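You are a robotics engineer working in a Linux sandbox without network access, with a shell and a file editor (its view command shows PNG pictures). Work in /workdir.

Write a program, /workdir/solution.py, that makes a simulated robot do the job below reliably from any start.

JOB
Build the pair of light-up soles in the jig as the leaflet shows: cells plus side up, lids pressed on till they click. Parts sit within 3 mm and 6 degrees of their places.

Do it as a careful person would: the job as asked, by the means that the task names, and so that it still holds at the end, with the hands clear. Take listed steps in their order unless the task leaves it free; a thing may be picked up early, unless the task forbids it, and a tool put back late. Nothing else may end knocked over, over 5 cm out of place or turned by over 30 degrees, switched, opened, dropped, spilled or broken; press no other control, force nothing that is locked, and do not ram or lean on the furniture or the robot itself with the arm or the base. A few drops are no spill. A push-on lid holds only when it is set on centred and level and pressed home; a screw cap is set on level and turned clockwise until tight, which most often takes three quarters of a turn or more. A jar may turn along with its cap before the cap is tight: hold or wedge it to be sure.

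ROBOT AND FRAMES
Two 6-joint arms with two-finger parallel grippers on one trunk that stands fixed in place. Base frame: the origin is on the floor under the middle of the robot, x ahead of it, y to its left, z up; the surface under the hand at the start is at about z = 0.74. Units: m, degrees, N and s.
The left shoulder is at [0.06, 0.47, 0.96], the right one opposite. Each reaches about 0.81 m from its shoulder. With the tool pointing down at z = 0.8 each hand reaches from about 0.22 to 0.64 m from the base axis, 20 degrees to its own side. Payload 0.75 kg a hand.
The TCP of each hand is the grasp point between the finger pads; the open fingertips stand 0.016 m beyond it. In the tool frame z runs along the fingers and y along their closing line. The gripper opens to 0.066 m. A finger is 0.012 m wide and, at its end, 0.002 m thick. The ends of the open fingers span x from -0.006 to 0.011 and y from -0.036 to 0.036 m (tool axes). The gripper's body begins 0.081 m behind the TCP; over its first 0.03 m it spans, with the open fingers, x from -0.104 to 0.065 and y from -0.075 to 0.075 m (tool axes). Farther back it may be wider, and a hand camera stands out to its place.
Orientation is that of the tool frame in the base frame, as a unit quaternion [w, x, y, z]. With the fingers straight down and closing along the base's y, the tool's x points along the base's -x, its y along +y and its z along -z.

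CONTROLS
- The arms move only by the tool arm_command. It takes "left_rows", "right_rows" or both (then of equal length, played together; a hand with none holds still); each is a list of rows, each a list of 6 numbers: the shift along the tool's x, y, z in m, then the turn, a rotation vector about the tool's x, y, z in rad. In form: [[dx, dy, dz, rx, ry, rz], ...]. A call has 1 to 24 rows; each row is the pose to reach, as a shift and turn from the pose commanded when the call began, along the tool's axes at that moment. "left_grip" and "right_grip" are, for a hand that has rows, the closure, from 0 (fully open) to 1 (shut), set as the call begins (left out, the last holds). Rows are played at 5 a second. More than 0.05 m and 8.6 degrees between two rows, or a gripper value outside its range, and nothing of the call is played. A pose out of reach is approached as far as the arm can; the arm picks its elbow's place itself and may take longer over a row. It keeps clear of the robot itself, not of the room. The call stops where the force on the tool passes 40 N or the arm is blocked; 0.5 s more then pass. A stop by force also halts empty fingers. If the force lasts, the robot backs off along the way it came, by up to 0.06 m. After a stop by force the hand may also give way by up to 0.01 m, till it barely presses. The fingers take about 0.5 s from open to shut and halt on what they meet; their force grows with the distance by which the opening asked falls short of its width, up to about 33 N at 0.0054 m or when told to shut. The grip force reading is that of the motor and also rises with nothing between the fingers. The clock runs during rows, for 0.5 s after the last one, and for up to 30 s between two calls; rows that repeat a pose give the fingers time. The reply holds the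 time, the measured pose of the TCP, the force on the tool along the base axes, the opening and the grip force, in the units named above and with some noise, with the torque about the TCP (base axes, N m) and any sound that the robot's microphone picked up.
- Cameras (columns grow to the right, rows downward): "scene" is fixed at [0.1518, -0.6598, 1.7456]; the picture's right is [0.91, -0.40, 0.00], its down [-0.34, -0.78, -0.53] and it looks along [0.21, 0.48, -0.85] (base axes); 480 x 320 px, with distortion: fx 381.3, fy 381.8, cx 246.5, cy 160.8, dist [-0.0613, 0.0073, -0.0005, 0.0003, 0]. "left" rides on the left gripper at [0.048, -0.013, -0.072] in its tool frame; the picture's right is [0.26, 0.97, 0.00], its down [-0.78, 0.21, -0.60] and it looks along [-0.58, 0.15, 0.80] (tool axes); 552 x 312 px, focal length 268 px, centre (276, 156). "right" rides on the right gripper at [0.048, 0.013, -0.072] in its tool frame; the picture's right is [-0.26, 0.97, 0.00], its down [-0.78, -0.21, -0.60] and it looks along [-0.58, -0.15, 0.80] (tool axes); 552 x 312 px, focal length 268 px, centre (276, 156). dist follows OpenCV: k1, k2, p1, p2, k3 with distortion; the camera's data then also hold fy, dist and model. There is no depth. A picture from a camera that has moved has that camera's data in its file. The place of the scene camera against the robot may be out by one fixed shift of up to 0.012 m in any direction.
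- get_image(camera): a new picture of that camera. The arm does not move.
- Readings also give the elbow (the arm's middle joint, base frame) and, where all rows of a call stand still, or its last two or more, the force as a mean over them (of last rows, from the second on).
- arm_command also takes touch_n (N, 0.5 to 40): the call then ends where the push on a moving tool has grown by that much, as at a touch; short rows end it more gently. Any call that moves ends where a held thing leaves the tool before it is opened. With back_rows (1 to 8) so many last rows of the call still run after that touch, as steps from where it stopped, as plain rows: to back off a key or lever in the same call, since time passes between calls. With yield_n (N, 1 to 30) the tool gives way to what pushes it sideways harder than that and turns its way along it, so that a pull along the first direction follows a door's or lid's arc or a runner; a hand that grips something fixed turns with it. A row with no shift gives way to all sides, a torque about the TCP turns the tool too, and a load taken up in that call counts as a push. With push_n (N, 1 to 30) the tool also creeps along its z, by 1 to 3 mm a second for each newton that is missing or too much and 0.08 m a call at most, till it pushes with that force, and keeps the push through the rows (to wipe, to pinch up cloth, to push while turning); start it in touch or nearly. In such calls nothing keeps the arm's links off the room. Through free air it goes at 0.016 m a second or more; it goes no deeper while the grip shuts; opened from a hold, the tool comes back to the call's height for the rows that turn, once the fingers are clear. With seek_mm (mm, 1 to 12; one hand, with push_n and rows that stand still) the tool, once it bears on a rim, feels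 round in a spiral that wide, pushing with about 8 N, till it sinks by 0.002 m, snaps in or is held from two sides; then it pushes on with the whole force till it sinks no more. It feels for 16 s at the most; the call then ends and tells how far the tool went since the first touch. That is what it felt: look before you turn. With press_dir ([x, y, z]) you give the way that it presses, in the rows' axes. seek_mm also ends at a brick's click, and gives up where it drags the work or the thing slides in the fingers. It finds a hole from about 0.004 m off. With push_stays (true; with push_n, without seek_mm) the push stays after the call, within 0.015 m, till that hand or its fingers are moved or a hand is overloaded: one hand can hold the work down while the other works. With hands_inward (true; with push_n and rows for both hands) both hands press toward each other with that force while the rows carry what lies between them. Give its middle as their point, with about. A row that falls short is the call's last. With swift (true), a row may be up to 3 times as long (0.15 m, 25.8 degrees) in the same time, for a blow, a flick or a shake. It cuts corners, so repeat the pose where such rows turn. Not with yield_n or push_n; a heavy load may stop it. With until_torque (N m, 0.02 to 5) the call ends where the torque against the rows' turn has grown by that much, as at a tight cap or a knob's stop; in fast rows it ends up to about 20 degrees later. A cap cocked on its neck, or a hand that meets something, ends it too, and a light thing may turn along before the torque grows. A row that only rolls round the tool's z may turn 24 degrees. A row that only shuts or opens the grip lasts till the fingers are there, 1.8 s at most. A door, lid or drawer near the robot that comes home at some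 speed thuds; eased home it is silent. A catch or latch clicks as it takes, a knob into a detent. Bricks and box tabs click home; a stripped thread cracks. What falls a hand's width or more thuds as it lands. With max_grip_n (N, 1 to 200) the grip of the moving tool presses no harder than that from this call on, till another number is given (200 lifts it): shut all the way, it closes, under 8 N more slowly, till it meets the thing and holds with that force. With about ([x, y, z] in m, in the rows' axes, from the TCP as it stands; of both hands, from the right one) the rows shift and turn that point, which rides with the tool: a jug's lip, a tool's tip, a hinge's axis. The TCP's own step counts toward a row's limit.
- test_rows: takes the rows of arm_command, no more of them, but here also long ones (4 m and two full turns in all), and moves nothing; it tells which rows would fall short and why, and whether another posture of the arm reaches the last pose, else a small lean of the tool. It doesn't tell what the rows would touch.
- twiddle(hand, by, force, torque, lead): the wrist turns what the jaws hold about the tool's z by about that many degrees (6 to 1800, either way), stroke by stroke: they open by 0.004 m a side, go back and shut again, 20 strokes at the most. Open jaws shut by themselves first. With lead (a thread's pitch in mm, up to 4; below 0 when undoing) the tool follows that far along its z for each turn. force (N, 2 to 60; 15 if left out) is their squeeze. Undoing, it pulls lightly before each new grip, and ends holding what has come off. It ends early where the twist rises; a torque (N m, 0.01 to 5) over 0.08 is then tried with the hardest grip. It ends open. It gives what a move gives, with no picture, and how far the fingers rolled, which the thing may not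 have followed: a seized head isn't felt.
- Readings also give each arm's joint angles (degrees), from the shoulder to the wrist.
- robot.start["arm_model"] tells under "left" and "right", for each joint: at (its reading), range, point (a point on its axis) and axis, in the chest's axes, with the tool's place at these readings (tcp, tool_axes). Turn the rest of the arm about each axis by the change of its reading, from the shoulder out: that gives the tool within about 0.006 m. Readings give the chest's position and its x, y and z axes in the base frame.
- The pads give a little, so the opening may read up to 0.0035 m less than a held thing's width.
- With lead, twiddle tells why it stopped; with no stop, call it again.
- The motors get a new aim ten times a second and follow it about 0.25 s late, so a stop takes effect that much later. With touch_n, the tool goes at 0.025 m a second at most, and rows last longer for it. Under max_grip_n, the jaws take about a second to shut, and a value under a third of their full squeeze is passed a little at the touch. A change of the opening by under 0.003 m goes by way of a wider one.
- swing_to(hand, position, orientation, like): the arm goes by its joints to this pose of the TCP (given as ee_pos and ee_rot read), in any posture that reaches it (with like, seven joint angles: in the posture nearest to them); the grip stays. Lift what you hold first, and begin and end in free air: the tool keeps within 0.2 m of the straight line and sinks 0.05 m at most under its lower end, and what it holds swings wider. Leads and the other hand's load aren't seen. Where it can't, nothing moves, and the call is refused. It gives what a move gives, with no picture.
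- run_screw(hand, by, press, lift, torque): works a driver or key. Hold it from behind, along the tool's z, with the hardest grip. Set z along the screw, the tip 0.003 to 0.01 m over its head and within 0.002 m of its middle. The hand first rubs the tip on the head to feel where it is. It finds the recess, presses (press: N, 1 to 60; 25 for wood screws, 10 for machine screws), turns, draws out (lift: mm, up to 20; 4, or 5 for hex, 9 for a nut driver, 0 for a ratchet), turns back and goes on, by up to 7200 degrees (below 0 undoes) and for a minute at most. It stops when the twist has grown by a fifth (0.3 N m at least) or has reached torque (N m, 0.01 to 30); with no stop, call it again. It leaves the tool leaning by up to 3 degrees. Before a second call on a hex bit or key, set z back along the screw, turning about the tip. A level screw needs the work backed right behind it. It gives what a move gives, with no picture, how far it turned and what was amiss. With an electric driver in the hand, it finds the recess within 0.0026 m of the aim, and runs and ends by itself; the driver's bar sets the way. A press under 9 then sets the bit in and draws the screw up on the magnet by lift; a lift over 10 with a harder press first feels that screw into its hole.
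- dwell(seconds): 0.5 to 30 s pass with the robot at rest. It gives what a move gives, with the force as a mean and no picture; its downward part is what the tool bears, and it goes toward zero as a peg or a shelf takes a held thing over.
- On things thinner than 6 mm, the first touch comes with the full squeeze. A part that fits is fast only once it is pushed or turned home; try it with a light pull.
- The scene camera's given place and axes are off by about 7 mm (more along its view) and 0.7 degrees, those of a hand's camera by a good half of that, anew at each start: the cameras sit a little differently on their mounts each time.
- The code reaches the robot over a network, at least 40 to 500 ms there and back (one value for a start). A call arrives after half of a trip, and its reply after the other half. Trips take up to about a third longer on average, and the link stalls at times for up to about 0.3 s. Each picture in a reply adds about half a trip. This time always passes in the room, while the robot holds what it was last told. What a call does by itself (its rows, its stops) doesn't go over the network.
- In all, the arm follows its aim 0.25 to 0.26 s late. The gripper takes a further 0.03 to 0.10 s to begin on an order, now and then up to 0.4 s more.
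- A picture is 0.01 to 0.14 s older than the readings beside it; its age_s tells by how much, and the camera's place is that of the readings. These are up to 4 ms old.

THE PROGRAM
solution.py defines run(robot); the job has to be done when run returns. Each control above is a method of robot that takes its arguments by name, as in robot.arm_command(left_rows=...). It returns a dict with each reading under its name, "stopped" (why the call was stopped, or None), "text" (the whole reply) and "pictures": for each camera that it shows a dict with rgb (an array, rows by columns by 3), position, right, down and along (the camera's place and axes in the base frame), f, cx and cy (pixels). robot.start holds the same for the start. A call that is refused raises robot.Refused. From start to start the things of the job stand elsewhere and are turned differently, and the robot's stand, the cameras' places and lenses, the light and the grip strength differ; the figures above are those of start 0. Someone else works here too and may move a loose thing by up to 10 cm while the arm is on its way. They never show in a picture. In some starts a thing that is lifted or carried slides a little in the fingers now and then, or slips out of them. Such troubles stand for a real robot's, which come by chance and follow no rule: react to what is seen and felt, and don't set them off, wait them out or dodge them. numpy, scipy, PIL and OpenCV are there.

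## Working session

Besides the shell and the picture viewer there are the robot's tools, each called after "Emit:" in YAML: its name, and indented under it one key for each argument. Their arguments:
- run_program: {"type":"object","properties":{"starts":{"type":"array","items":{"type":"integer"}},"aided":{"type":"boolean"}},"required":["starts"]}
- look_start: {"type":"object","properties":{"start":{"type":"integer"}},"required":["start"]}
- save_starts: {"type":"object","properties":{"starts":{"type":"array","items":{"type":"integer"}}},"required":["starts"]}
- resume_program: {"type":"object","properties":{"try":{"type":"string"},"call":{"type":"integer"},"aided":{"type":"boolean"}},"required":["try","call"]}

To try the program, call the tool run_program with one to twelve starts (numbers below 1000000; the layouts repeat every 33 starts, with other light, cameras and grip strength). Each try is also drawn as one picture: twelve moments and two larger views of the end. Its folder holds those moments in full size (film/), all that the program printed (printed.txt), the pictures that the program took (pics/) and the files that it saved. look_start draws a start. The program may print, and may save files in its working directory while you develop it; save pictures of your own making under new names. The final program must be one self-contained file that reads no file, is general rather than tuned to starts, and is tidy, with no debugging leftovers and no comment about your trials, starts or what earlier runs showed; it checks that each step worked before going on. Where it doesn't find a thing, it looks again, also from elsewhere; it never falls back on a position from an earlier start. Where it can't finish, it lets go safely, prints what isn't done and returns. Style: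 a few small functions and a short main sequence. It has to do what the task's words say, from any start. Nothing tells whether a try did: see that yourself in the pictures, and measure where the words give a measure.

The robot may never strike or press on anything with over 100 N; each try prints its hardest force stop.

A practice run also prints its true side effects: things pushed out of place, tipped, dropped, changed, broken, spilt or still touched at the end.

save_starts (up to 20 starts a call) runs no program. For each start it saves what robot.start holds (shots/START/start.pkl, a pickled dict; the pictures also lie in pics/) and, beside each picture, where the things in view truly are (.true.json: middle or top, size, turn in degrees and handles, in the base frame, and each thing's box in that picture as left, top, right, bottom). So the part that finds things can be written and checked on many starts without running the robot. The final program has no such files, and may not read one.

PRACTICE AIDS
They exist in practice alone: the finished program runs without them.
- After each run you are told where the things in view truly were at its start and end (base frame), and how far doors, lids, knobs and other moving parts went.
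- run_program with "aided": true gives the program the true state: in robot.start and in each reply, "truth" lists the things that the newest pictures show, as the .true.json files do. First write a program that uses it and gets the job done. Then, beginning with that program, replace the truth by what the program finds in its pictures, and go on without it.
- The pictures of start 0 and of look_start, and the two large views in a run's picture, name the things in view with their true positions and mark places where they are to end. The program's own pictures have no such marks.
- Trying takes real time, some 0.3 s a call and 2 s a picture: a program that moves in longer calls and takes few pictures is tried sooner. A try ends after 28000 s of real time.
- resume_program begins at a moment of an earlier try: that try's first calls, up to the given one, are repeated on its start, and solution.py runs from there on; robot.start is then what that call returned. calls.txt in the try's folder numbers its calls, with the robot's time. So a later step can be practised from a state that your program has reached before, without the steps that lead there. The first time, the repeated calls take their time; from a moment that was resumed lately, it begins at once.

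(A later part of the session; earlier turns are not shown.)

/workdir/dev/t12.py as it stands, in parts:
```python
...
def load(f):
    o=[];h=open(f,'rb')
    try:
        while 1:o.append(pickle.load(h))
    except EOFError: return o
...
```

```bash
cd /workdir; sed -n 290,540p dev/src/f_job.py; cat dev/exp3.py
```

```text
    def room_to_sink(self, arm, thing):
        """The height above home at which the fingertips come to bear on the seat."""
        return max(0, thing.seat.top[2] - carry(thing.goal @ inv(arm.hold), skin(arm.width))[:, 2].min())

    def descend(self, arm, thing, local, allowance=(0, 0, 0)):
        """Brings the held part down to a pose that is given against its home, looking on the way."""
        arm.travel(raised(thing.goal @ local, 55) @ inv(arm.hold))
        self.look(arm)
        arm.glide(raised(thing.goal @ local, 24) @ inv(arm.hold))
        self.look(arm)
        arm.glide(pose(allowance) @ thing.goal @ local @ inv(arm.hold), free=False)

    def hook_in(self, arm, thing, attempt):
        """Dips a corner of the held part into the seat and draws it against the walls.

        Then lays the part level, if the arm can. Tells whether it did.
        """
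        depth, heights = thing.depth, self.room.heights(thing)

        def hand(shift, local=np.eye(4)):
            return thing.goal @ pose(shift) @ local @ inv(arm.hold)

        def cost(way):
            T = hand(depth * Z, tipped(thing, way))
            fingers = carry(T, skin(arm.width))[:, 2].min() - thing.seat.top[2]
            reach = norm(carry(T, 16 * Z[None]) - carry(thing.goal, thing.shape.radius * way[None]))
            return strain(self.world, arm.side, heights, T[None], arm.width, 20)[0] + max(0, 4 - fingers) / 2 + reach / 80

        ways = sorted(leads(thing), key=cost)
        if cost(ways[0]) == np.inf:
            raise Lost
        way = ways[attempt % 2] if cost(ways[1]) < cost(ways[0]) + 1 else ways[0]
        self.descend(arm, thing, pose((depth - 4.5) * Z - 3 * way) @ tipped(thing, way))
        log('hook', way, deg(twist(inv(thing.goal) @ arm.T @ arm.hold)))  #DEV
        poses = [hand(3 * way + (depth - 5.5) * Z, tipped(thing, way))]
        levelled = joint_margin(arm.joints(hand(0 * Z))) > 0
        if levelled:
            poses += [hand(2 * way + (depth - 6) * Z), hand(0.5 * way + (min(depth - 4.5, self.room_to_sink(arm, thing)) - 3) * Z)]
        arm.trace(poses + [raised(poses[-1], -0.5)], [5, 8, 4, 2])
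        self.stirred(thing)
        return levelled

    def insert(self, arm, thing):
        """Works the held part into its seat, or sets a thin one over it, to drop in. Tells whether that went well."""
        allowance = np.zeros(3)
        for attempt in range(4):
            levelled = thing.kind in LEADS and self.hook_in(arm, thing, attempt)
            if thing.kind not in LEADS:
                self.descend(arm, thing, pose((self.room_to_sink(arm, thing) - 1) * Z), allowance)
            if self.clicked(thing):
                return True
            self.look(arm)
            T = arm.T @ arm.hold
            if levelled:
                sunk = np.clip((thing.depth - self.room_to_sink(arm, thing)) / 3, 0.8, 3)
                ok = thing.astray(T) < 2.2 + 0.8 * ("sole" in thing.kind) and thing.proud(T) < thing.depth - sunk
            else:
                ok = thing.astray(T) < 1.3 + 0.5 * attempt
            log('TRIAL', thing.kind, 'OK' if ok else 'no', 'proud %.1f depth %.1f lift %.1f' % (thing.proud(T), thing.depth, self.room_to_sink(arm, thing)), deg(twist(inv(thing.goal) @ T)), truth_of(thing), '' if levelled else 'unlevelled')  #DEV
            if ok:
                return True
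            allowance[:2] -= 0.5 * np.clip((T - thing.goal)[:2, 3], -4, 4)
            arm.rise(thing.depth + 45)
        return False

    def carry_on(self, thing, seat, local):
        """Takes a part along the next leg of its way: to a stop on the mat, or into its seat."""
        self.room.settle(self.jig)
        if thing.kind == "cell" and not thing.askew and not (self.plus_up(thing) and not flipper(thing)):  #DEV
            self.turn_over(thing)  #DEV
        #FINAL if thing.kind == "cell" and not thing.askew and not self.plus_up(thing):
        #FINAL     self.turn_over(thing)
        leg, origin = route(self.room, thing, seat.T @ local), thing.T
        log('LEG', thing.kind, thing.side, leg.side, leg.last, leg.grasp.width, np.degrees(np.arcsin(leg.grasp.T[2, 0])), leg.target[:3, 3], 'cost', route.why[0])  #DEV
        arm = self.pick(thing, leg)
        if not leg.last:
            self.set_down(arm, leg.target)
            thing.tried.pop()
            return
        thing.seat, thing.local = seat, local @ spin(Z, yaw_of(inv(seat.T @ local) @ leg.target))
        if mischief(self, arm, thing): return  #DEV
        try:
            went_in = self.insert(arm, thing)
        except Lost:
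            if not (went_in := arm.empty()):
                raise
        if went_in:
            return self.let_go(arm, thing.goal, ASKEW)
        thing.seat = None
        thing.tried.append(leg)
        self.set_down(arm, origin)

    # ------------------------------------------------------------ seeing a part home

    def stirred(self, thing):
        for t in thing.stack()[1:-1]:
            self.world.loosen(t, 0.5)

    def clicked(self, thing):
        return thing.kind == "lid" and self.world.clicks > sum(t.fitted for t in self.world.all("lid"))

    def inspect(self, thing):
        """Finds how a part lies at its seat: home, on top, twisted, with one side on the rim, or as it last did."""
        rim, starts = at_height(thing.shape.rim, 0), [pose(), pose(thing.depth * Z), inv(thing.goal) @ thing.T]
        starts += [pose(thing.depth * Z, turn / thing.shape.radius * Z) for turn in (-6, 6)]
        for way in at_height(circle(4) / 2, 0):
            low, length = rim[np.argmin(rim @ way)], np.ptp(rim @ way)
            for lift in (0, thing.depth / 3)[:1 + (thing.depth > 12)]:
                lean = spin(np.cross(way, Z), min(thing.depth / length, 0.45))
                starts.append(pose(low + 2 * way + lift * Z) @ lean @ pose(-low))
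        if not self.triangulate(thing, thing.goal @ np.array(starts), ASKEW * 0.6):
            raise Lost

    def fingertips(self, point, angles):
        """The handiest arm and pose for touching a point with the shut fingers."""
        poses, leans = hands_at(point, angles)
        heights = self.room.heights()
        costs = {side: leans + strain(self.world, side, heights, poses, 0, 30) + 0.4 * (arm is not self.busy)
                 for side, arm in self.arms.items()}
        side = min(costs, key=lambda s: costs[s].min())
        if costs[side].min() == np.inf:
            raise Trouble("a place is out of reach")
        return self.use(side), poses[costs[side].argmin()]

    def touch(self, arm, thing, T):
        """Brings the shut fingers down to a pose that is given against a thing's seat."""
        local = inv(thing.goal) @ T
        arm.travel(raised(T, 55), 0)
        for height in (24, 0):
            self.look(arm)
            arm.glide(raised(thing.goal @ local, height), free=height > 0)
        return thing.goal @ local

    def nudge(self, thing, extra):
        """Pushes the side of a part that rides on the rim of its seat inward."""
        outline = carry(inv(thing.goal) @ thing.T, at_height(thing.shape.rim, 0))
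        outward = normals(thing.shape.rim)
        over = np.sum((outline[:, :2] - thing.shape.rim) * outward, 1)
        i = np.argmax(gaussian_filter1d(over + 0.5 * outline[:, 2], 2, mode="wrap"))
        way = thing.goal[:3, :2] @ outward[i]
        edge = carry(thing.T, at_height(thing.shape.rim[i:i + 1], thing.shape.height))[0]
        floor = max(t.top[2] for t in thing.stack()[1:])
        arm, T = self.fingertips(np.r_[edge[:2], floor + np.clip((edge[2] - floor) / 4, 0.5, 3)], np.arctan2(way[1], way[0]) + rad([-30, 0, 30]))
        body = carry(T, np.linspace(skin(0), np.roll(skin(0), -4, 0), 8)[:, np.r_[0:4, 12:16]].reshape(-1, 3))
        front = np.max((edge - body[body[:, 2] < edge[2] + 1]) @ way, initial=2)
        T = self.touch(arm, thing, pose((front + 3.5) * way) @ T)
        end = pose(-(6 + extra + np.clip(over[i], 1, 5)) * way) @ T
        arm.trace([end, pose(-0.5 * way) @ end, raised(pose(4 * way) @ end, 4)], [8, 2, 3])
        log('NUDGE', thing.kind, way, over[i], front, extra)  #DEV
        arm.rise(45)
        self.stirred(thing)

    def press(self, lid):
        """Presses the middle of a lid ever harder, till it clicks."""
        arm, T = self.fingertips(lid.top, rad(np.arange(0, 180, 20)))
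        T = self.touch(arm, lid, T)
        start = arm.aim - arm.joints(T)
        for depth in range(5, 40, 5):
            reply = arm.play(list(start + arm.joints(raised(T, np.array([2, 0, 0]) - depth))))
            log('press', depth, werr(arm.T, T), reply[arm.name + '_wrist_force'])  #DEV
            if self.clicked(lid) or reply["stopped"] or reply[arm.name + "_wrist_force"][2] > 27 or norm((arm.T - T)[:2, 3]) > 6:
                break
        arm.trace([raised(T, 1), raised(T, 45)], [4, 3])
        self.stirred(lid)

    def settle(self, thing):
        """Checks a part that was let go at its seat and helps it home. Tells whether it is."""
        extra, before = 0, np.inf
        allowed = thing.depth - 2 if thing.kind == "cell" else min(thing.depth / 2, 3)
        for attempt in range(6):
            if not self.clicked(thing):
                self.inspect(thing)
            astray, proud = thing.astray(thing.T), thing.proud(thing.T)
            extra, before = extra + 3 * (proud > before - 1), proud
            if thing.kind == "lid" and not self.clicked(thing) and astray < 2 and attempt % 2 == 0:
                self.press(thing)
            elif self.clicked(thing) or thing.kind != "lid" and -3 < proud < allowed and astray < 2.5:
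                self.world.put(thing, level(thing.T, thing.goal[2, 3]), np.r_[0.6, 0.6, LYING[2:5], 0.6 / thing.shape.radius])
                thing.fitted = True
                return True
            elif astray > 7 or attempt == 5 or extra > 9:
                break
            else:
                self.nudge(thing, extra)
        thing.seat, thing.askew = None, True
        return False

    def install(self, kind, side):
        """Brings one part home, whatever becomes of it on the way."""
        seat, local = self.seat_for(kind, side)
        thing, tried = None, []
        if kind == "lid" and not self.fitted("cell", side):
            raise Trouble("the cell must go in first")
        for _ in range(20):
            if thing is None:
                if not self.loose(kind, side):
                    self.search(kind, side, self.jig.T)
                thing = max(self.loose(kind, side), key=lambda t: (t.askew, t.T[1, 3] * side))
                thing.side, thing.tried = side, tried
            try:
                self.carry_on(thing, seat, local)
                if thing.seat and self.settle(thing):
                    break
            except Lost:
                log('LOST', kind, truth_of(thing))  #DEV
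                near = thing.T
                if self.busy.load:
                    self.unload(self.busy)
                    near = self.busy.T
                self.world.things.remove(thing)
                thing = None
                self.search(kind, side, near)
        else:
            raise Trouble(f"the {kind} won't go in")
        if kind == "cell" and not self.plus_up(thing):
            raise Trouble("the cell shows no plus")

    def clear(self):
        """Puts down what a hand still holds and takes the hands away from the work."""
        for arm in sorted(self.arms.values(), key=lambda arm: arm is not self.busy):
            with suppress(Trouble, arm.robot.Refused):
                if arm.load:
                    self.unload(arm)
                arm.travel(arm.home, OPEN)


def run(robot):
    job = Job(robot)
    try:
        job.survey()
    except (Trouble, robot.Refused) as trouble:
        print(f"Nothing is done: {trouble}.")
        return job.clear()
    for kind in ORDER:
        for side, name in ((1, "left"), (-1, "right")):
            try:
                job.install(kind, side)
            except (Trouble, robot.Refused) as trouble:
                print(f"Not done: the {name} {kind}, as {trouble}.")
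                job.clear()
    job.clear()
from devlib import *
import traceback
START=int(os.getcwd().split('start')[-1]) if 'start' in os.getcwd() else 0
rng=np.random.default_rng(START)
def bad_release(job,arm,thing):
    if getattr(thing,'teased',0): return False
    thing.teased=1;a=rng.uniform(0,6.3);r=rng.uniform(1.8,3.5)
    G=pose((r*np.cos(a),r*np.sin(a),0))@thing.goal
    arm.travel(raised(G,thing.depth+50)@inv(arm.hold))
    for h in(22,0):
        job.look(arm);arm.glide(raised(G,thing.depth+h)@inv(arm.hold),free=h>0)
    job.look(arm);log('TEASE',thing.kind,deg(twist(inv(thing.goal)@arm.T@arm.hold)))
    job.let_go(arm,thing.goal,ASKEW);return True
DONE=[]
def flip_once(thing):
    if thing.side in DONE: return False
    DONE.append(thing.side);return True
def main(robot,tease=(),job=None,flip=()):
    if START in flip: sol.flipper=flip_once
    if START in tease: sol.mischief=bad_release
    if job is None: job=Job(R(robot));job.survey();save(job,'survey')
    for kind in ORDER:
        for side in (1,-1):
            if job.fitted(kind,side): continue
            try: job.install(kind,side)
            except Trouble as e: log('TROUBLE',kind,side,e,show=True);job.clear()
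            except Exception: log('CRASH',traceback.format_exc()[-700:],show=True);job.clear()
            finally: flush()
            save(job,f'{kind}{side}'.replace(' ',''))
    job.clear()
```

```bash
cd /workdir; cat dev/lg.py; python3 dev/lg.py 022_start11 491 1355 'LEG|LOST|TRIAL|width|PLUS|TURN|NUDGE|BARRED|REPLY|TROUBLE|SAVED' | cut -c1-230 | head -120
```

```text
import sys,re
run=sys.argv[1];a=int(sys.argv[2]) if len(sys.argv)>2 else 0;b=int(sys.argv[3]) if len(sys.argv)>3 else 99999
keys=sys.argv[4] if len(sys.argv)>4 else 'LEG|TRIAL|TEASE|inspect|NUDGE|LOST|TROUBLE|CRASH|REPLY'
import glob
for l in open(glob.glob(f'/workdir/runs/{run}')[0]+'/log.txt'):
    m=re.match(r'\[(\d+) \d+\] (\w+)(.*)',l)
    if not m or 'every row' in l or not a<=int(m[1])<=b or not re.fullmatch(keys,m[2]): continue
    s=re.sub(r' +',' ',m[3]).replace('[ ','[').replace(' ]',']').replace('. ',' ').replace(' tilt',' t').replace(' yaw',' y').replace(' cushion','').replace('heel light','heel')
    if m[2]=='inspect':
        sh=re.search(r'\[(.*?)\]',s);v=[float(x) for x in sh[1].split()];k=max(range(len(v)),key=v.__getitem__)
        s=s[:sh.start()]+f'{v[0]}/{v[k]}'+s[sh.end():]
    if m[2]=='LEG': s=re.sub(r'\.\d+','',s)
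    print(m[1],m[2]+s[:170])
491 SAVED heellight-1
496 PLUS 1.2257004 <639 414 z16-19 y-72 t0>
496 TURN 1 36.00 [260 135 748.4]
507 width 18.60 19.78 <640 412 z16-20 y-73 t1>
515 LOST cell <266 144 z0-3 y-35 t180>
532 LOST cell <506 -331 z16-19 y-63 t0>
647 PLUS -0.00088357925 <266 144 z0-3 y-35 t180>
650 PLUS -0.014216423 <266 144 z0-3 y-35 t180>
654 PLUS 0.0022120476 <266 144 z0-3 y-35 t180>
654 TURN 1 -42.00 [380 360 748.4]
679 width 23.30 19.78 <266 144 z0-3 y-35 t180>
681 LOST cell <238 96 z0-3 y-36 t180>
700 PLUS -0.13820982 <238 96 z0-3 y-36 t180>
704 PLUS -0.0016503334 <238 96 z0-3 y-36 t180>
708 PLUS -0.044188976 <238 96 z0-3 y-36 t180>
708 TURN 1 36.00 [480 335 748.4]
733 width 0.00 19.78 <506 -331 z16-19 y-63 t0>
734 LOST cell <506 -331 z16-19 y-63 t0>
754 PLUS -0.0068092346 <238 96 z0-3 y-36 t180>
758 PLUS -0.0204916 <238 96 z0-3 y-36 t180>
762 PLUS -0.03910446 <238 96 z0-3 y-36 t180>
762 TURN 1 36.00 [460 335 748.4]
788 width 0.00 19.78 <506 -331 z16-19 y-63 t0>
789 LOST cell <506 -331 z16-19 y-63 t0>
807 PLUS -0.02401352 <238 96 z0-3 y-36 t180>
810 PLUS -0.0017743111 <238 96 z0-3 y-36 t180>
814 PLUS -0.0020318031 <238 96 z0-3 y-36 t180>
814 TURN -1 36.00 [520 -415 748.4]
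840 width 0.00 19.78 <238 96 z0-3 y-36 t180>
841 LOST cell <238 96 z0-3 y-36 t180>
857 PLUS 0.028962612 <238 96 z0-3 y-36 t180>
862 PLUS -0.053603172 <238 96 z0-3 y-36 t180>
866 PLUS 0.0010333061 <238 96 z0-3 y-36 t180>
866 TURN -1 -42.00 [360 -415 748.4]
886 width 18.80 19.78 <240 99 z0-6 y-43 t174>
892 REPLY stopped in row 9 (right hand): the held thing left the tool; the commanded pose is now the measured one []
892 LOST cell <506 -331 z16-19 y-63 t0>
911 PLUS 1.4498286 <506 -331 z16-19 y-63 t0>
911 LEG cell 1 -1 True 19 12 [377 76 761] cost 1
924 width 18.70 19.78 <508 -333 z16-19 y-63 t0>
932 REPLY stopped in row 3 (right hand): the held thing left the tool; the commanded pose is now the measured one []
945 PLUS 0.0019330978 <376 77 z21-24 y-44 t180>
948 PLUS 0.0008506775 <376 77 z21-24 y-44 t180>
952 PLUS 0.002357006 <376 77 z21-24 y-44 t180>
952 TROUBLE cell 1 the cell shows no plus
955 SAVED cell1
957 PLUS 0.0017151833 <360 -422 z0-3 y-175 t180>
960 PLUS 0.003364563 <360 -422 z0-3 y-175 t180>
964 PLUS 0.0012407303 <360 -422 z0-3 y-175 t180>
964 TURN -1 -42.00 [320 -390 748.4]
979 width 18.70 19.78 <360 -422 z0-5 y-176 t175>
980 REPLY stopped in row 4 (right hand): the held thing left the tool; the commanded pose is now the measured one []
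980 LOST cell <361 -419 z0-3 y-175 t180>
999 PLUS 0.0014305115 <361 -419 z0-3 y-175 t180>
1003 PLUS -0.003832817 <361 -419 z0-3 y-175 t180>
1007 PLUS 0.0024867058 <361 -419 z0-3 y-175 t180>
1007 TURN -1 -42.00 [400 -440 748.4]
1033 width 0.00 19.78 <361 -419 z0-3 y-175 t180>
1034 LOST cell <361 -419 z0-3 y-175 t180>
1049 PLUS 0.0022644997 <361 -419 z0-3 y-175 t180>
1053 PLUS 0.0010490417 <361 -419 z0-3 y-175 t180>
1057 PLUS 0.0037779808 <361 -419 z0-3 y-175 t180>
1057 TURN -1 -42.00 [400 -315 748.4]
1075 width 0.20 19.78 <355 -411 z0-3 y-169 t180>
1076 LOST cell <355 -411 z0-3 y-169 t180>
1100 PLUS 0.0024018288 <355 -411 z0-3 y-169 t180>
1104 PLUS 0.0010752678 <355 -411 z0-3 y-169 t180>
1108 PLUS 0.0011892319 <355 -411 z0-3 y-169 t180>
1108 TURN -1 -42.00 [280 -415 748.4]
1126 width 19.00 19.78 <359 -409 z0-4 y-169 t179>
1134 LOST cell <287 -427 z0-3 y-140 t0>
1149 PLUS 1.2398229 <287 -427 z0-3 y-140 t0>
1149 TURN -1 -42.00 [300 -415 748.4]
1163 REPLY stopped in row 3 (right hand): the force on the tool passed its limit at 40 N (the readings are from after the stop); the commanded pose is now the measured one []
1164 width 0.10 19.78 <287 -395 z0-3 y-148 t0>
1165 LOST cell <287 -395 z0-3 y-148 t0>
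1181 PLUS 0.9507375 <287 -395 z0-3 y-148 t0>
1181 LEG cell -1 -1 True 19 6 [378 -29 761] cost 1
1199 width 33.10 19.78 <287 -395 z0-3 y-148 t0>
1200 REPLY stopped in row 1 (right hand): the force on the tool passed its limit at 44 N (the readings are from after the stop); the commanded pose is now the measured one []
1200 LOST cell <287 -395 z0-3 y-148 t0>
1216 PLUS 1.3603287 <287 -395 z0-3 y-148 t0>
1216 LEG cell -1 -1 True 19 12 [378 -29 761] cost 1
1236 REPLY stopped in row 10 (right hand): the force on the tool passed its limit at 46 N (the readings are from after the stop); the commanded pose is now the measured one []
1239 REPLY stopped in row 10 (right hand): the force on the tool passed its limit at 51 N (the readings are from after the stop); the commanded pose is now the measured one []
1242 width 0.60 19.78 <287 -395 z0-3 y-148 t0>
1243 LOST cell <287 -395 z0-3 y-148 t0>
1259 PLUS 1.2774963 <287 -395 z0-3 y-148 t0>
1259 LEG cell -1 -1 True 19 6 [378 -29 761] cost 1
1275 REPLY stopped in row 10 (right hand): the force on the tool passed its limit at 40 N (the readings are from after the stop); the commanded pose is now the measured one []
1278 REPLY stopped in row 10 (right hand): the force on the tool passed its limit at 47 N (the readings are from after the stop); the commanded pose is now the measured one []
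1281 REPLY stopped in row 11 (right hand): the force on the tool passed its limit at 53 N (the readings are from after the stop); the commanded pose is now the measured one []
1284 width 0.00 19.78 <287 -395 z0-3 y-148 t0>
1285 LOST cell <287 -395 z0-3 y-148 t0>
1302 PLUS 1.0774002 <287 -395 z0-3 y-148 t0>
1302 LEG cell -1 -1 True 19 -6 [378 -29 761] cost 2
1312 width 18.70 19.78 <287 -395 z0-3 y-148 t0>
1321 TRIAL cell no proud 8.5 depth 7.5 lift 7.5 [-0.2 2 7.4 -0.7 -6 0.4] <377 -29 z29-32 y93 t1> unlevelled
1328 TRIAL cell no proud 9.3 depth 7.5 lift 8.2 [2.6 3.3 7.9 -0.3 -8.3 -0.4] <377 -32 z28-33 y93 t2> unlevelled
1335 TRIAL cell no proud 8.8 depth 7.5 lift 8.2 [-0.7 2.3 8.8 0.4 0.2 0.2] <378 -29 z27-34 y94 t8> unlevelled
1342 TRIAL cell OK proud 9.2 depth 7.5 lift 8.2 [-2.1 -0 9 0.5 1 -0.1] <376 -27 z28-35 y93 t9> unlevelled
1355 PLUS 0.98337793 <375 -27 z21-24 y89 t0>
1355 SAVED cell-1
1355 LEG lid 1 1 True 25 6 [377 76 765] cost 0
```

```bash
cd /workdir; python3 dev/lg.py 022_start11 911 945 'LEG|LOST|TRIAL|width|miss|follow|PLUS|TURN|NUDGE|REPLY|RESYNC|inspect|glide|travel' | cut -c1-200; echo; python3 dev/lg.py 022_start11 1149 1312 'LEG|LOST|TRIAL|width|miss|follow|TURN|NUDGE|REPLY|RESYNC|inspect|glide' | cut -c1-150; echo; python3 dev/lg.py 022_start19 645 700 'LEG|LOST|TRIAL|width|miss|follow|TURN|NUDGE|REPLY|RESYNC|inspect|glide' | cut -c1-170
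```

```text
911 PLUS 1.4498286 <506 -331 z16-19 y-63 t0>
911 LEG cell 1 -1 True 19 12 [377 76 761] cost 1
914 travel right [516.5 -320.5 832.9] err [-5 3.4 -2.7 -0.1 1.4 0.1]
917 glide [512.2 -326.4 798.6] err [-2.9 2.5 -2.5 -0.4 0.9 0.7]
919 glide [512.3 -326.3 770.6] err [-2.1 1.2 -2.5 -0.1 0.2 0.1]
919 miss [-0.2 2.4 2.5] -2.44
922 glide [513.7 -327 772.1] err [-1 1 -0.8 -0.2 0.6 -0.1]
922 miss [-0.1 0 -0.7] 0.69
924 width 18.70 19.78 <508 -333 z16-19 y-63 t0>
926 follow 5 [75.4 85 80.3] [-0.7 -0.3 1 -0.6 5.7 -0.2]
928 travel right [374.1 71.9 839.1] err [-7.8 -10.3 -8.3 -2.5 1.8 -0.1]
929 follow 1 [89.3 82.1 77.] [0.3 0 0.3 -0.1 0.6 0.]
930 RESYNC [-1.1 -0.2 23.3]
930 glide [373.9 71.8 808.3] err [-1.1 -0.2 23.3 0.6 -0.6 0.]
931 follow 1 [88 81.9 78.5] [0.4 0 0.3 -0 0.8 0.]
932 REPLY stopped in row 3 (right hand): the held thing left the tool; the commanded pose is now the measured one []
936 travel right [386.3 52.4 819.2] err [-1.7 0.9 6.4 0.9 0.1 -0.5]
940 travel right [351.2 69.7 818.3] err [1.1 -1.9 6.6 0.1 -0.5 -0.3]
942 travel right [350.1 84.2 817.6] err [1 -0.2 5.3 0.5 -0.3 -0.1]
943 inspect cell 7.5/7.9 [0.2 0.1 4.5 0.2 -0.1 -0.] proud 4.56 <376 77 z21-24 y-44 t180>
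944 travel right [368.8 74.9 819.2] err [-1 1.5 5.1 0.6 0.1 -0.5]
945 PLUS 0.0019330978 <376 77 z21-24 y-44 t180>

1149 TURN -1 -42.00 [300 -415 748.4]
1154 glide [290.2 -433.8 784.9] err [1 0.7 0.8 0.3 -0.4 -0.1]
1156 glide [290.3 -433.7 756.9] err [2.7 -0.3 1.6 0.3 -0.4 -0.1]
1156 miss [-0.8 -2.8 -1.5] 1.63
1159 glide [288.4 -433.8 755.9] err [3.3 -0.4 2.6 0.5 -0.4 -0.8]
1159 miss [-1 -1.8 -1.3] 1.66
1162 glide [287.6 -433.6 754.9] err [4.2 0.1 3.3 0.5 -0.4 -0.6]
1162 miss [-1.2 -1.7 -0.8] 1.41
1163 REPLY stopped in row 3 (right hand): the force on the tool passed its limit at 40 N (the readings are from after the stop); the commanded pose is
1164 width 0.10 19.78 <287 -395 z0-3 y-148 t0>
1165 LOST cell <287 -395 z0-3 y-148 t0>
1178 inspect cell 9.6/9.6 [0.6 0.4 0.4 -0 0.2 0.] proud None <287 -395 z0-3 y-148 t0>
1181 LEG cell -1 -1 True 19 6 [378 -29 761] cost 1
1186 glide [295.2 -395.7 782.7] err [-1.7 -2.2 0.5 -0.5 -0.2 -0.4]
1188 glide [295.3 -395.6 754.7] err [-0.1 -0.4 1.9 0 0.1 0.2]
1188 miss [0.3 -0.4 -1.9] 1.93
1191 glide [295.5 -395.4 753.5] err [-0.5 -0.8 3.1 -0.2 0.3 0.5]
1191 miss [0.8 -0.6 -1.9] 1.97
1194 glide [295.8 -395 752.3] err [0.1 -1.1 4.5 -0.4 0.1 0.4]
1194 miss [-0.2 -0.7 -2.2] 2.21
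1197 glide [295.3 -394.5 751.] err [2.2 -0.6 5.6 -0.1 -0.4 0.5]
1197 miss [-2.3 0.2 -2.1] 1.90
1199 width 33.10 19.78 <287 -395 z0-3 y-148 t0>
1200 REPLY stopped in row 1 (right hand): the force on the tool passed its limit at 44 N (the readings are from after the stop); the commanded pose is
1200 LOST cell <287 -395 z0-3 y-148 t0>
1212 inspect cell 9.4/9.4 [0.5 0.5 0.6 -0.1 1.1 -0.] proud None <287 -395 z0-3 y-148 t0>
1216 LEG cell -1 -1 True 19 12 [378 -29 761] cost 1
1222 glide [291 -400.6 782.6] err [1.8 0.2 1.5 0.4 -0.3 -0.1]
1224 glide [291.1 -400.6 754.6] err [1.5 0.6 2.6 0.6 -0.3 0.3]
1224 miss [0.8 1.7 -2.5] 2.61
1227 glide [290.1 -401 753.] err [2 1.1 3.9 0.5 -0.2 0.1]
1227 miss [0.9 1.3 -2.2] 2.36
1230 glide [289.4 -401.4 751.6] err [2.5 1.5 5.2 0.5 -0.5 0.2]
1230 miss [0.8 1.2 -2.2] 2.29
1233 glide [289.1 -402 750.2] err [2.3 1.8 6.8 0.5 -0.5 0.3]
1233 miss [1 0.4 -2.4] 2.52
1236 REPLY stopped in row 10 (right hand): the force on the tool passed its limit at 46 N (the readings are from after the stop); the commanded pose i
1236 glide [288.8 -402.2 748.7] err [3 2.8 8.5 0.8 -0.3 -0.]
1236 miss [1.6 1.1 -2.5] 2.76
1239 REPLY stopped in row 10 (right hand): the force on the tool passed its limit at 51 N (the readings are from after the stop); the commanded pose i
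1239 glide [288.4 -402.9 747.1] err [2.7 1.9 10.3 0.8 -0.6 0.4]
1239 miss [0.3 -0.1 -2.9] 2.88
1242 width 0.60 19.78 <287 -395 z0-3 y-148 t0>
1243 LOST cell <287 -395 z0-3 y-148 t0>
1255 inspect cell 9.3/9.3 [0.4 0.2 0.9 0.2 0.7 -0.] proud None <287 -395 z0-3 y-148 t0>
1259 LEG cell -1 -1 True 19 6 [378 -29 761] cost 1
1264 glide [291.9 -392.1 782.7] err [-0.5 -1.4 0.2 -0.8 -0.4 0.9]
1266 glide [292 -392 754.7] err [1.3 0.7 2 -0 0 -0.]
1266 miss [-1 -0.8 -2.1] 2.03
1269 glide [291.2 -392.4 753.5] err [1.5 -0.4 3.7 -0.3 -0.3 0.5]
1269 miss [0.7 -1.2 -2.4] 2.46
1272 glide [290.7 -391.9 752.] err [2 -1.3 5 -0.6 -0.1 0.6]
1272 miss [0.9 -1.4 -2.2] 2.34
1275 REPLY stopped in row 10 (right hand): the force on the tool passed its limit at 40 N (the readings are from after the stop); the commanded pose i
1275 glide [290.4 -391 750.6] err [2.4 -1.3 6.5 -0.4 -0.2 0.8]
1275 miss [0.3 -0.9 -2.4] 2.46
1278 REPLY stopped in row 10 (right hand): the force on the tool passed its limit at 47 N (the readings are from after the stop); the commanded pose i
1278 glide [289.9 -390.7 749.1] err [2.2 -0.6 7.9 -0.2 0 -0.]
1278 miss [-0.2 0.4 -2.4] 2.39
1281 REPLY stopped in row 11 (right hand): the force on the tool passed its limit at 53 N (the readings are from after the stop); the commanded pose i
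1281 glide [290.2 -391 747.6] err [3.4 -0 9.6 -0.1 -0.3 0.2]
1281 miss [-1.1 -0.8 -2.7] 2.61
1284 width 0.00 19.78 <287 -395 z0-3 y-148 t0>
1285 LOST cell <287 -395 z0-3 y-148 t0>
1299 inspect cell 9.6/9.6 [0.5 0.2 0.6 -0.4 0.9 0.] proud None <287 -395 z0-3 y-148 t0>
1302 LEG cell -1 -1 True 19 -6 [378 -29 761] cost 2
1308 glide [285.8 -395.4 784.4] err [2.3 0.4 0.4 0.1 -0.1 -0.3]
1310 glide [285.8 -395.3 756.4] err [0.9 1 1 0.4 0 -0.3]
1310 miss [0.7 -1.2 -1.1] 0.99
1312 width 18.70 19.78 <287 -395 z0-3 y-148 t0>

645 inspect heel 8.4/8.4 [-1.1 -0.3 0.9 1.7 1 -0.1] proud 1.68 <425 -27 z12-29 y90 t0>
650 LEG cell 1 1 True 19 6 [423 72 760] cost 1
655 glide [614 359.1 798.7] err [-2.4 -0.8 -4.1 -0.2 0.6 -0.1]
658 glide [613.9 359.1 770.7] err [-0.5 0.1 -0.5 0 0 -0.4]
658 miss [-0.5 0.3 0.5] -0.51
661 width 18.80 19.78 <620 361 z16-19 y-120 t1>
664 follow 1 [88.9 78.7 58.8] [0.2 0 0.1 0 0.3 0.]
666 follow 1 [86.6 76.7 71.7] [0.1 -0 0 0 -0.4 -0.]
667 glide [423.1 76 807.5] err [0.3 -1.4 2.7 -0.2 -0.3 -0.5]
669 follow 1 [94.7 84.1 79.1] [0.1 -0 0 -0 -0.3 -0.]
670 glide [423.1 75.7 783.5] err [2.4 0.1 1.9 0 -0.4 -0.1]
671 follow 1 [92.7 78.5 73.8] [0.1 0 -0 -0.1 -0.5 0.]
671 TRIAL cell no proud 13.4 depth 7.5 lift 12.9 [2.9 2.1 13.3 0.5 -0.1 -0.4] <431 75 z36-39 y-160 t1> unlevelled
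674 follow 1 [92.5 81.8 71.] [0.1 -0 0 0 -0.3 -0.]
675 glide [423.2 75.6 807.8] err [0.9 0.2 0.6 -0 0.1 -0.2]
677 follow 1 [93.3 83.3 78.5] [0.1 -0 0 -0 -0.3 -0.]
678 glide [421.4 75.6 783.8] err [2.3 1.2 1.6 0.1 -0.2 0.4]
679 follow 1 [82.6 70.1 46.6] [0.1 0 0 -0.1 -0.4 -0.]
679 TRIAL cell OK proud 13.1 depth 7.5 lift 12.9 [0.9 1.5 13.1 0.4 0.1 0.4] <429 76 z36-39 y-159 t1> unlevelled
680 REPLY stopped in row 2 (left hand): the force on the tool passed its limit at 40 N (the readings are from after the stop); the commanded pose is now the measured one 
689 inspect cell 9.5/9.5 [-0 0.3 -0.2 -0.2 -0.9 0.] proud -0.10 <427 76 z21-24 y-160 t0>
697 LEG cell -1 -1 True 19 6 [420 -31 760] cost 1
```

```bash
cd /workdir; cat dev/devlib.py; grep -h "left the tool" runs/02[0-2]_start*/log.txt | wc -l; grep -c "left the tool" runs/0{16,17,18,19,20,21,22}_start*/log.txt | grep -v ":0"
```

```text
"""Development wrapper: logging, overlays, checkpoints."""
import sys,pickle,time,os,gzip
sys.path.insert(0,'/workdir/dev')
import sol
from sol import *
np.set_printoptions(precision=1,suppress=True,linewidth=200)
cv2.setNumThreads(1)
LOG=None
def log(*a,show=False):
    global LOG
    if LOG is None: LOG=open('log.txt','a')
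    s=' '.join(f'{x:.2f}' if isinstance(x,float) else str(x) for x in a)
    LOG.write(f'[{R.n} {R.t:.0f}] '+s+'\n');LOG.flush()
    if show: print(s)
class R:
    n=0;t=0;truth={};pic=0;last=None
    def __init__(s,robot): s.r=robot;s.start=robot.start;s.Refused=robot.Refused;s.note(robot.start)
    def note(s,o):
        R.t=o.get('time',R.t) or R.t
        if o.get('truth'): R.truth=o['truth']
    def __getattr__(s,k):
        def f(**a):
            o=getattr(s.r,k)(**a);R.n+=1;s.note(o)
            if k=='get_image' and 'heard' in o['text']: log('REPLY pic',o['text'][-60:])
            if k!='get_image':
                odd=[l for l in o['text'].split('\n') if l and not l.startswith(('time','left_','right_','chest')) and 'joints allow' not in l and 'every row is' not in l and not l.startswith('stop')]
                if o['stopped'] or odd: log('REPLY',o['stopped'],odd)
            return o
        return f
def draw(v,shape,M,im,col):
    P=carry(M,shape.points[shape.group!=1][::2]);P=P[P[:,2]>20]
    for p in v.pixels(P)*2+0.5:
        if abs(p).max()<3000: cv2.circle(im,tuple((p*16).astype(int)),11,col,-1,cv2.LINE_AA,4)
def flush():
    if R.last is None: return
    v,w,n,load,hold=R.last;R.last=None
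    if getattr(v,'notes',''): log('pic',n,v.notes)
    im=cv2.resize(np.uint8(v.rgb.clip(0,255))[...,::-1],None,fx=2,fy=2,interpolation=cv2.INTER_CUBIC)
    for t in w.things:
        if t is not v.arm.load: draw(v,t.shape,inv(v.camera)@t.T,im,(0,255,0) if t in getattr(v,'seen',[]) else (255,0,255))
    if v.arm.load: draw(v,v.arm.load.shape,inv(v.arm.mount)@v.arm.hold,im,(0,255,255))
    im=im[::-1,::-1].copy();cv2.putText(im,str(n),(5,25),0,.9,(0,255,255),2)
    os.makedirs('ov',exist_ok=True);cv2.imwrite(f'ov/{n}.jpg',im,[1,88])
def wrap(cls,name,after=None,before=None):
    f=getattr(cls,name)
    def g(s,*a,**k):
        if before: before(s,*a,**k)
        o=f(s,*a,**k)
        if after: after(o,s,*a,**k)
        return o
    setattr(cls,name,g)
def _begin(o,w,v,arm,q): R.last=(v,w,v.n,arm.load,arm.hold)
_pic=Arm.picture
def picture(s):
    flush();p,q=_pic(s);p['n']=R.n;return p,q
Arm.picture=picture
wrap(View,'__init__',lambda o,v,p,*a:setattr(v,'n',p.get('n',0)))
wrap(World,'begin',_begin,lambda *a:flush())
wrap(Arm,'play',before=lambda *a,**k:flush())
def _obs(o,w,v,t,*a,**k):
    if o: v.seen=getattr(v,'seen',[])+[t]
wrap(World,'observe',_obs)
def deg(d): return np.r_[d[:3],np.degrees(d[3:])]
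def werr(A,B): return np.r_[A[:3,3]-B[:3,3],np.degrees(twist(A@inv(B))[3:])]
wrap(Arm,'glide',lambda o,a,T,*x,**k:log('glide',T[:3,3],'err',werr(a.T,T)))
wrap(Arm,'travel',lambda o,a,T,*x,**k:log('travel',a.name,T[:3,3],'err',werr(a.T,T)))
def truth_of(t):
    c=[o for o in R.truth if {'lid':'cell lid','cell':'coin cell'}.get(t.kind,t.kind) in o['name'] and (t.kind not in HANDED or o['name'].startswith('left' if t.side>0 else 'right'))]
    if not c: return None
    at=t.goal if t.seat else t.T
    o=min(c,key=lambda o:norm(np.array(o['centre'][:2])*1000-at[:2,3]));return '<%d %d z%d-%d yaw%d tilt%d>'%(round(o['centre'][0]*1000),round(o['centre'][1]*1000),*np.round(np.array(o['foot_top_z'])*1000-740),o['yaw'],o['tilt'])
def save(job,name):
    r=job.arms[1].robot
    for a in job.arms.values(): a.robot=None
    pickle.dump((job,R.n),gzip.open(f'{name}.pkl.gz','wb',1));log('SAVED',name)
    for a in job.arms.values(): a.robot=r
def restore(path,robot=None):
    job,R.n=pickle.load(gzip.open(path,'rb'))
    for a in job.arms.values(): a.robot=robot
    return job
sol.log=log
sol.deg=deg;sol.truth_of=truth_of;sol.werr=werr
def note(*a): pickle.dump((R.n,)+a,open('notes.pkl','ab'))
sol.note=note
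def pic_of(d,n):
    import glob,json
    calls=[int(l.split()[0]) for l in open(d+'/calls.txt') if 'get_image' in l]
    files=sorted((f for f in glob.glob(d+'/pics/*.png') if int(os.path.basename(f).split('_')[0])>0),key=lambda f:int(os.path.basename(f).split('_')[0]))
    f=files[calls.index(n)];p=json.load(open(f[:-3]+'json'));p['rgb']=cv2.imread(f)[...,::-1];p['n']=n
    side=1 if 'left' in f else -1
    return side,p,inverse(side,picture_pose(p)@inv(given_mount(side)))
3
runs/018_start4/log.txt:1
runs/019_start22/log.txt:2
runs/022_start11/log.txt:3
```

```bash
cd /workdir; sed -n 925,934p runs/022_start11/calls.txt | cut -c1-260; python3 - <<'E'
import pickle,numpy as np
np.set_printoptions(precision=1,suppress=True,linewidth=200)
f=open('runs/022_start11/notes.pkl','rb')
while True:
    try: a=pickle.load(f)
    except EOFError: break
    if a[1]=='glide' and 917<=a[0]<=935: print(a[0],a[2:4],*[np.degrees(x) for x in a[4:8]],sep='\n  ')
E
grep -h RESYNC runs/022_start*/log.txt | wc -l; grep RESYNC runs/022_start*/log.txt | cut -c10-90
```

```text
925 1661.6 s arm_command
926 1661.8 s get_image
927 1665.3 s arm_command
928 1668.6 s arm_command
929 1668.8 s get_image
930 1671.5 s arm_command
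931 1671.7 s get_image
932 1673.3 s arm_command
933 1674.5 s dwell
934 1675.8 s arm_command
917
  (-1, True)
  [ 19.8  42.3  77.   -5.5  71.3 -29.5]
  [-0.8  1.4  3.9 -0.8 -6.8  0.1]
  [ 20.1  42.9  77.2  -5.9  71.3 -29.3]
  [ 20.3  42.9  76.6  -5.6  72.1 -29.8]
919
  (-1, False)
  [ 19.8  45.3  77.2  -5.6  68.1 -29. ]
  [-0.4  2.4  0.7 -0.1 -4.1  1. ]
  [ 19.8  45.6  77.6  -5.6  67.7 -28.5]
  [ 20.   45.5  77.4  -5.6  68.  -28.8]
922
  (-1, False)
  [ 19.7  45.4  76.8  -5.6  68.5 -28.8]
  [-0.2  2.5 -0.4 -0.4 -3.2  0.6]
  [ 19.7  45.6  76.4  -5.9  68.1 -28.4]
  [ 19.8  45.8  76.3  -5.5  69.2 -28.8]
930
  (-1, True)
  [  59.6   73.7   12.3    0.6   88.5 -163.2]
  [-0.1  2.   0.4 -0.1 -4.9 -0.1]
  [  59.7   69.8   15.     0.6   88.1 -163.1]
  [  59.8   71.6   11.9    0.4   90.2 -163.1]
19
start1/log.txt:[289 468] RESYNC [ 3.5 -1.2  7.9]
start1/log.txt:[299 482] RESYNC [-2.4  1.7 -7.1]
start1/log.txt:[612 962] RESYNC [ 0.9  0.7 26.1]
start1/log.txt:[634 989] RESYNC [ -1.1  -7.4 -10.8]
start1/log.txt:[684 1071] RESYNC [2.  5.1 4.4]
start11/log.txt:[930 1672] RESYNC [-1.1 -0.2 23.3]
start11/log.txt:[1360 2422] RESYNC [-4.7 -3.2 -4.8]
start11/log.txt:[1370 2437] RESYNC [7.  5.3 3.1]
start12/log.txt:[461 773] RESYNC [-4.2 -2.6 -5.6]
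start12/log.txt:[473 791] RESYNC [3.3 3.  6.2]
start16/log.txt:[302 599] RESYNC [1.9 2.7 6.4]
start16/log.txt:[399 790] RESYNC [ 5.3 -1.2  4.7]
start16/log.txt:[521 1022] RESYNC [-4.9  5.8 -3.6]
start16/log.txt:[543 1064] RESYNC [ 5.3 -4.2  2.5]
start16/log.txt:[650 1278] RESYNC [-5.8  2.1 -7.7]
start8/log.txt:[399 622] RESYNC [-4.  -0.7 -6.2]
start8/log.txt:[409 631] RESYNC [ 4.2 -0.7  7.9]
start9/log.txt:[333 528] RESYNC [ 2.   1.5 -6.6]
start9/log.txt:[358 567] RESYNC [-3.1 -1.1  6.6]
```

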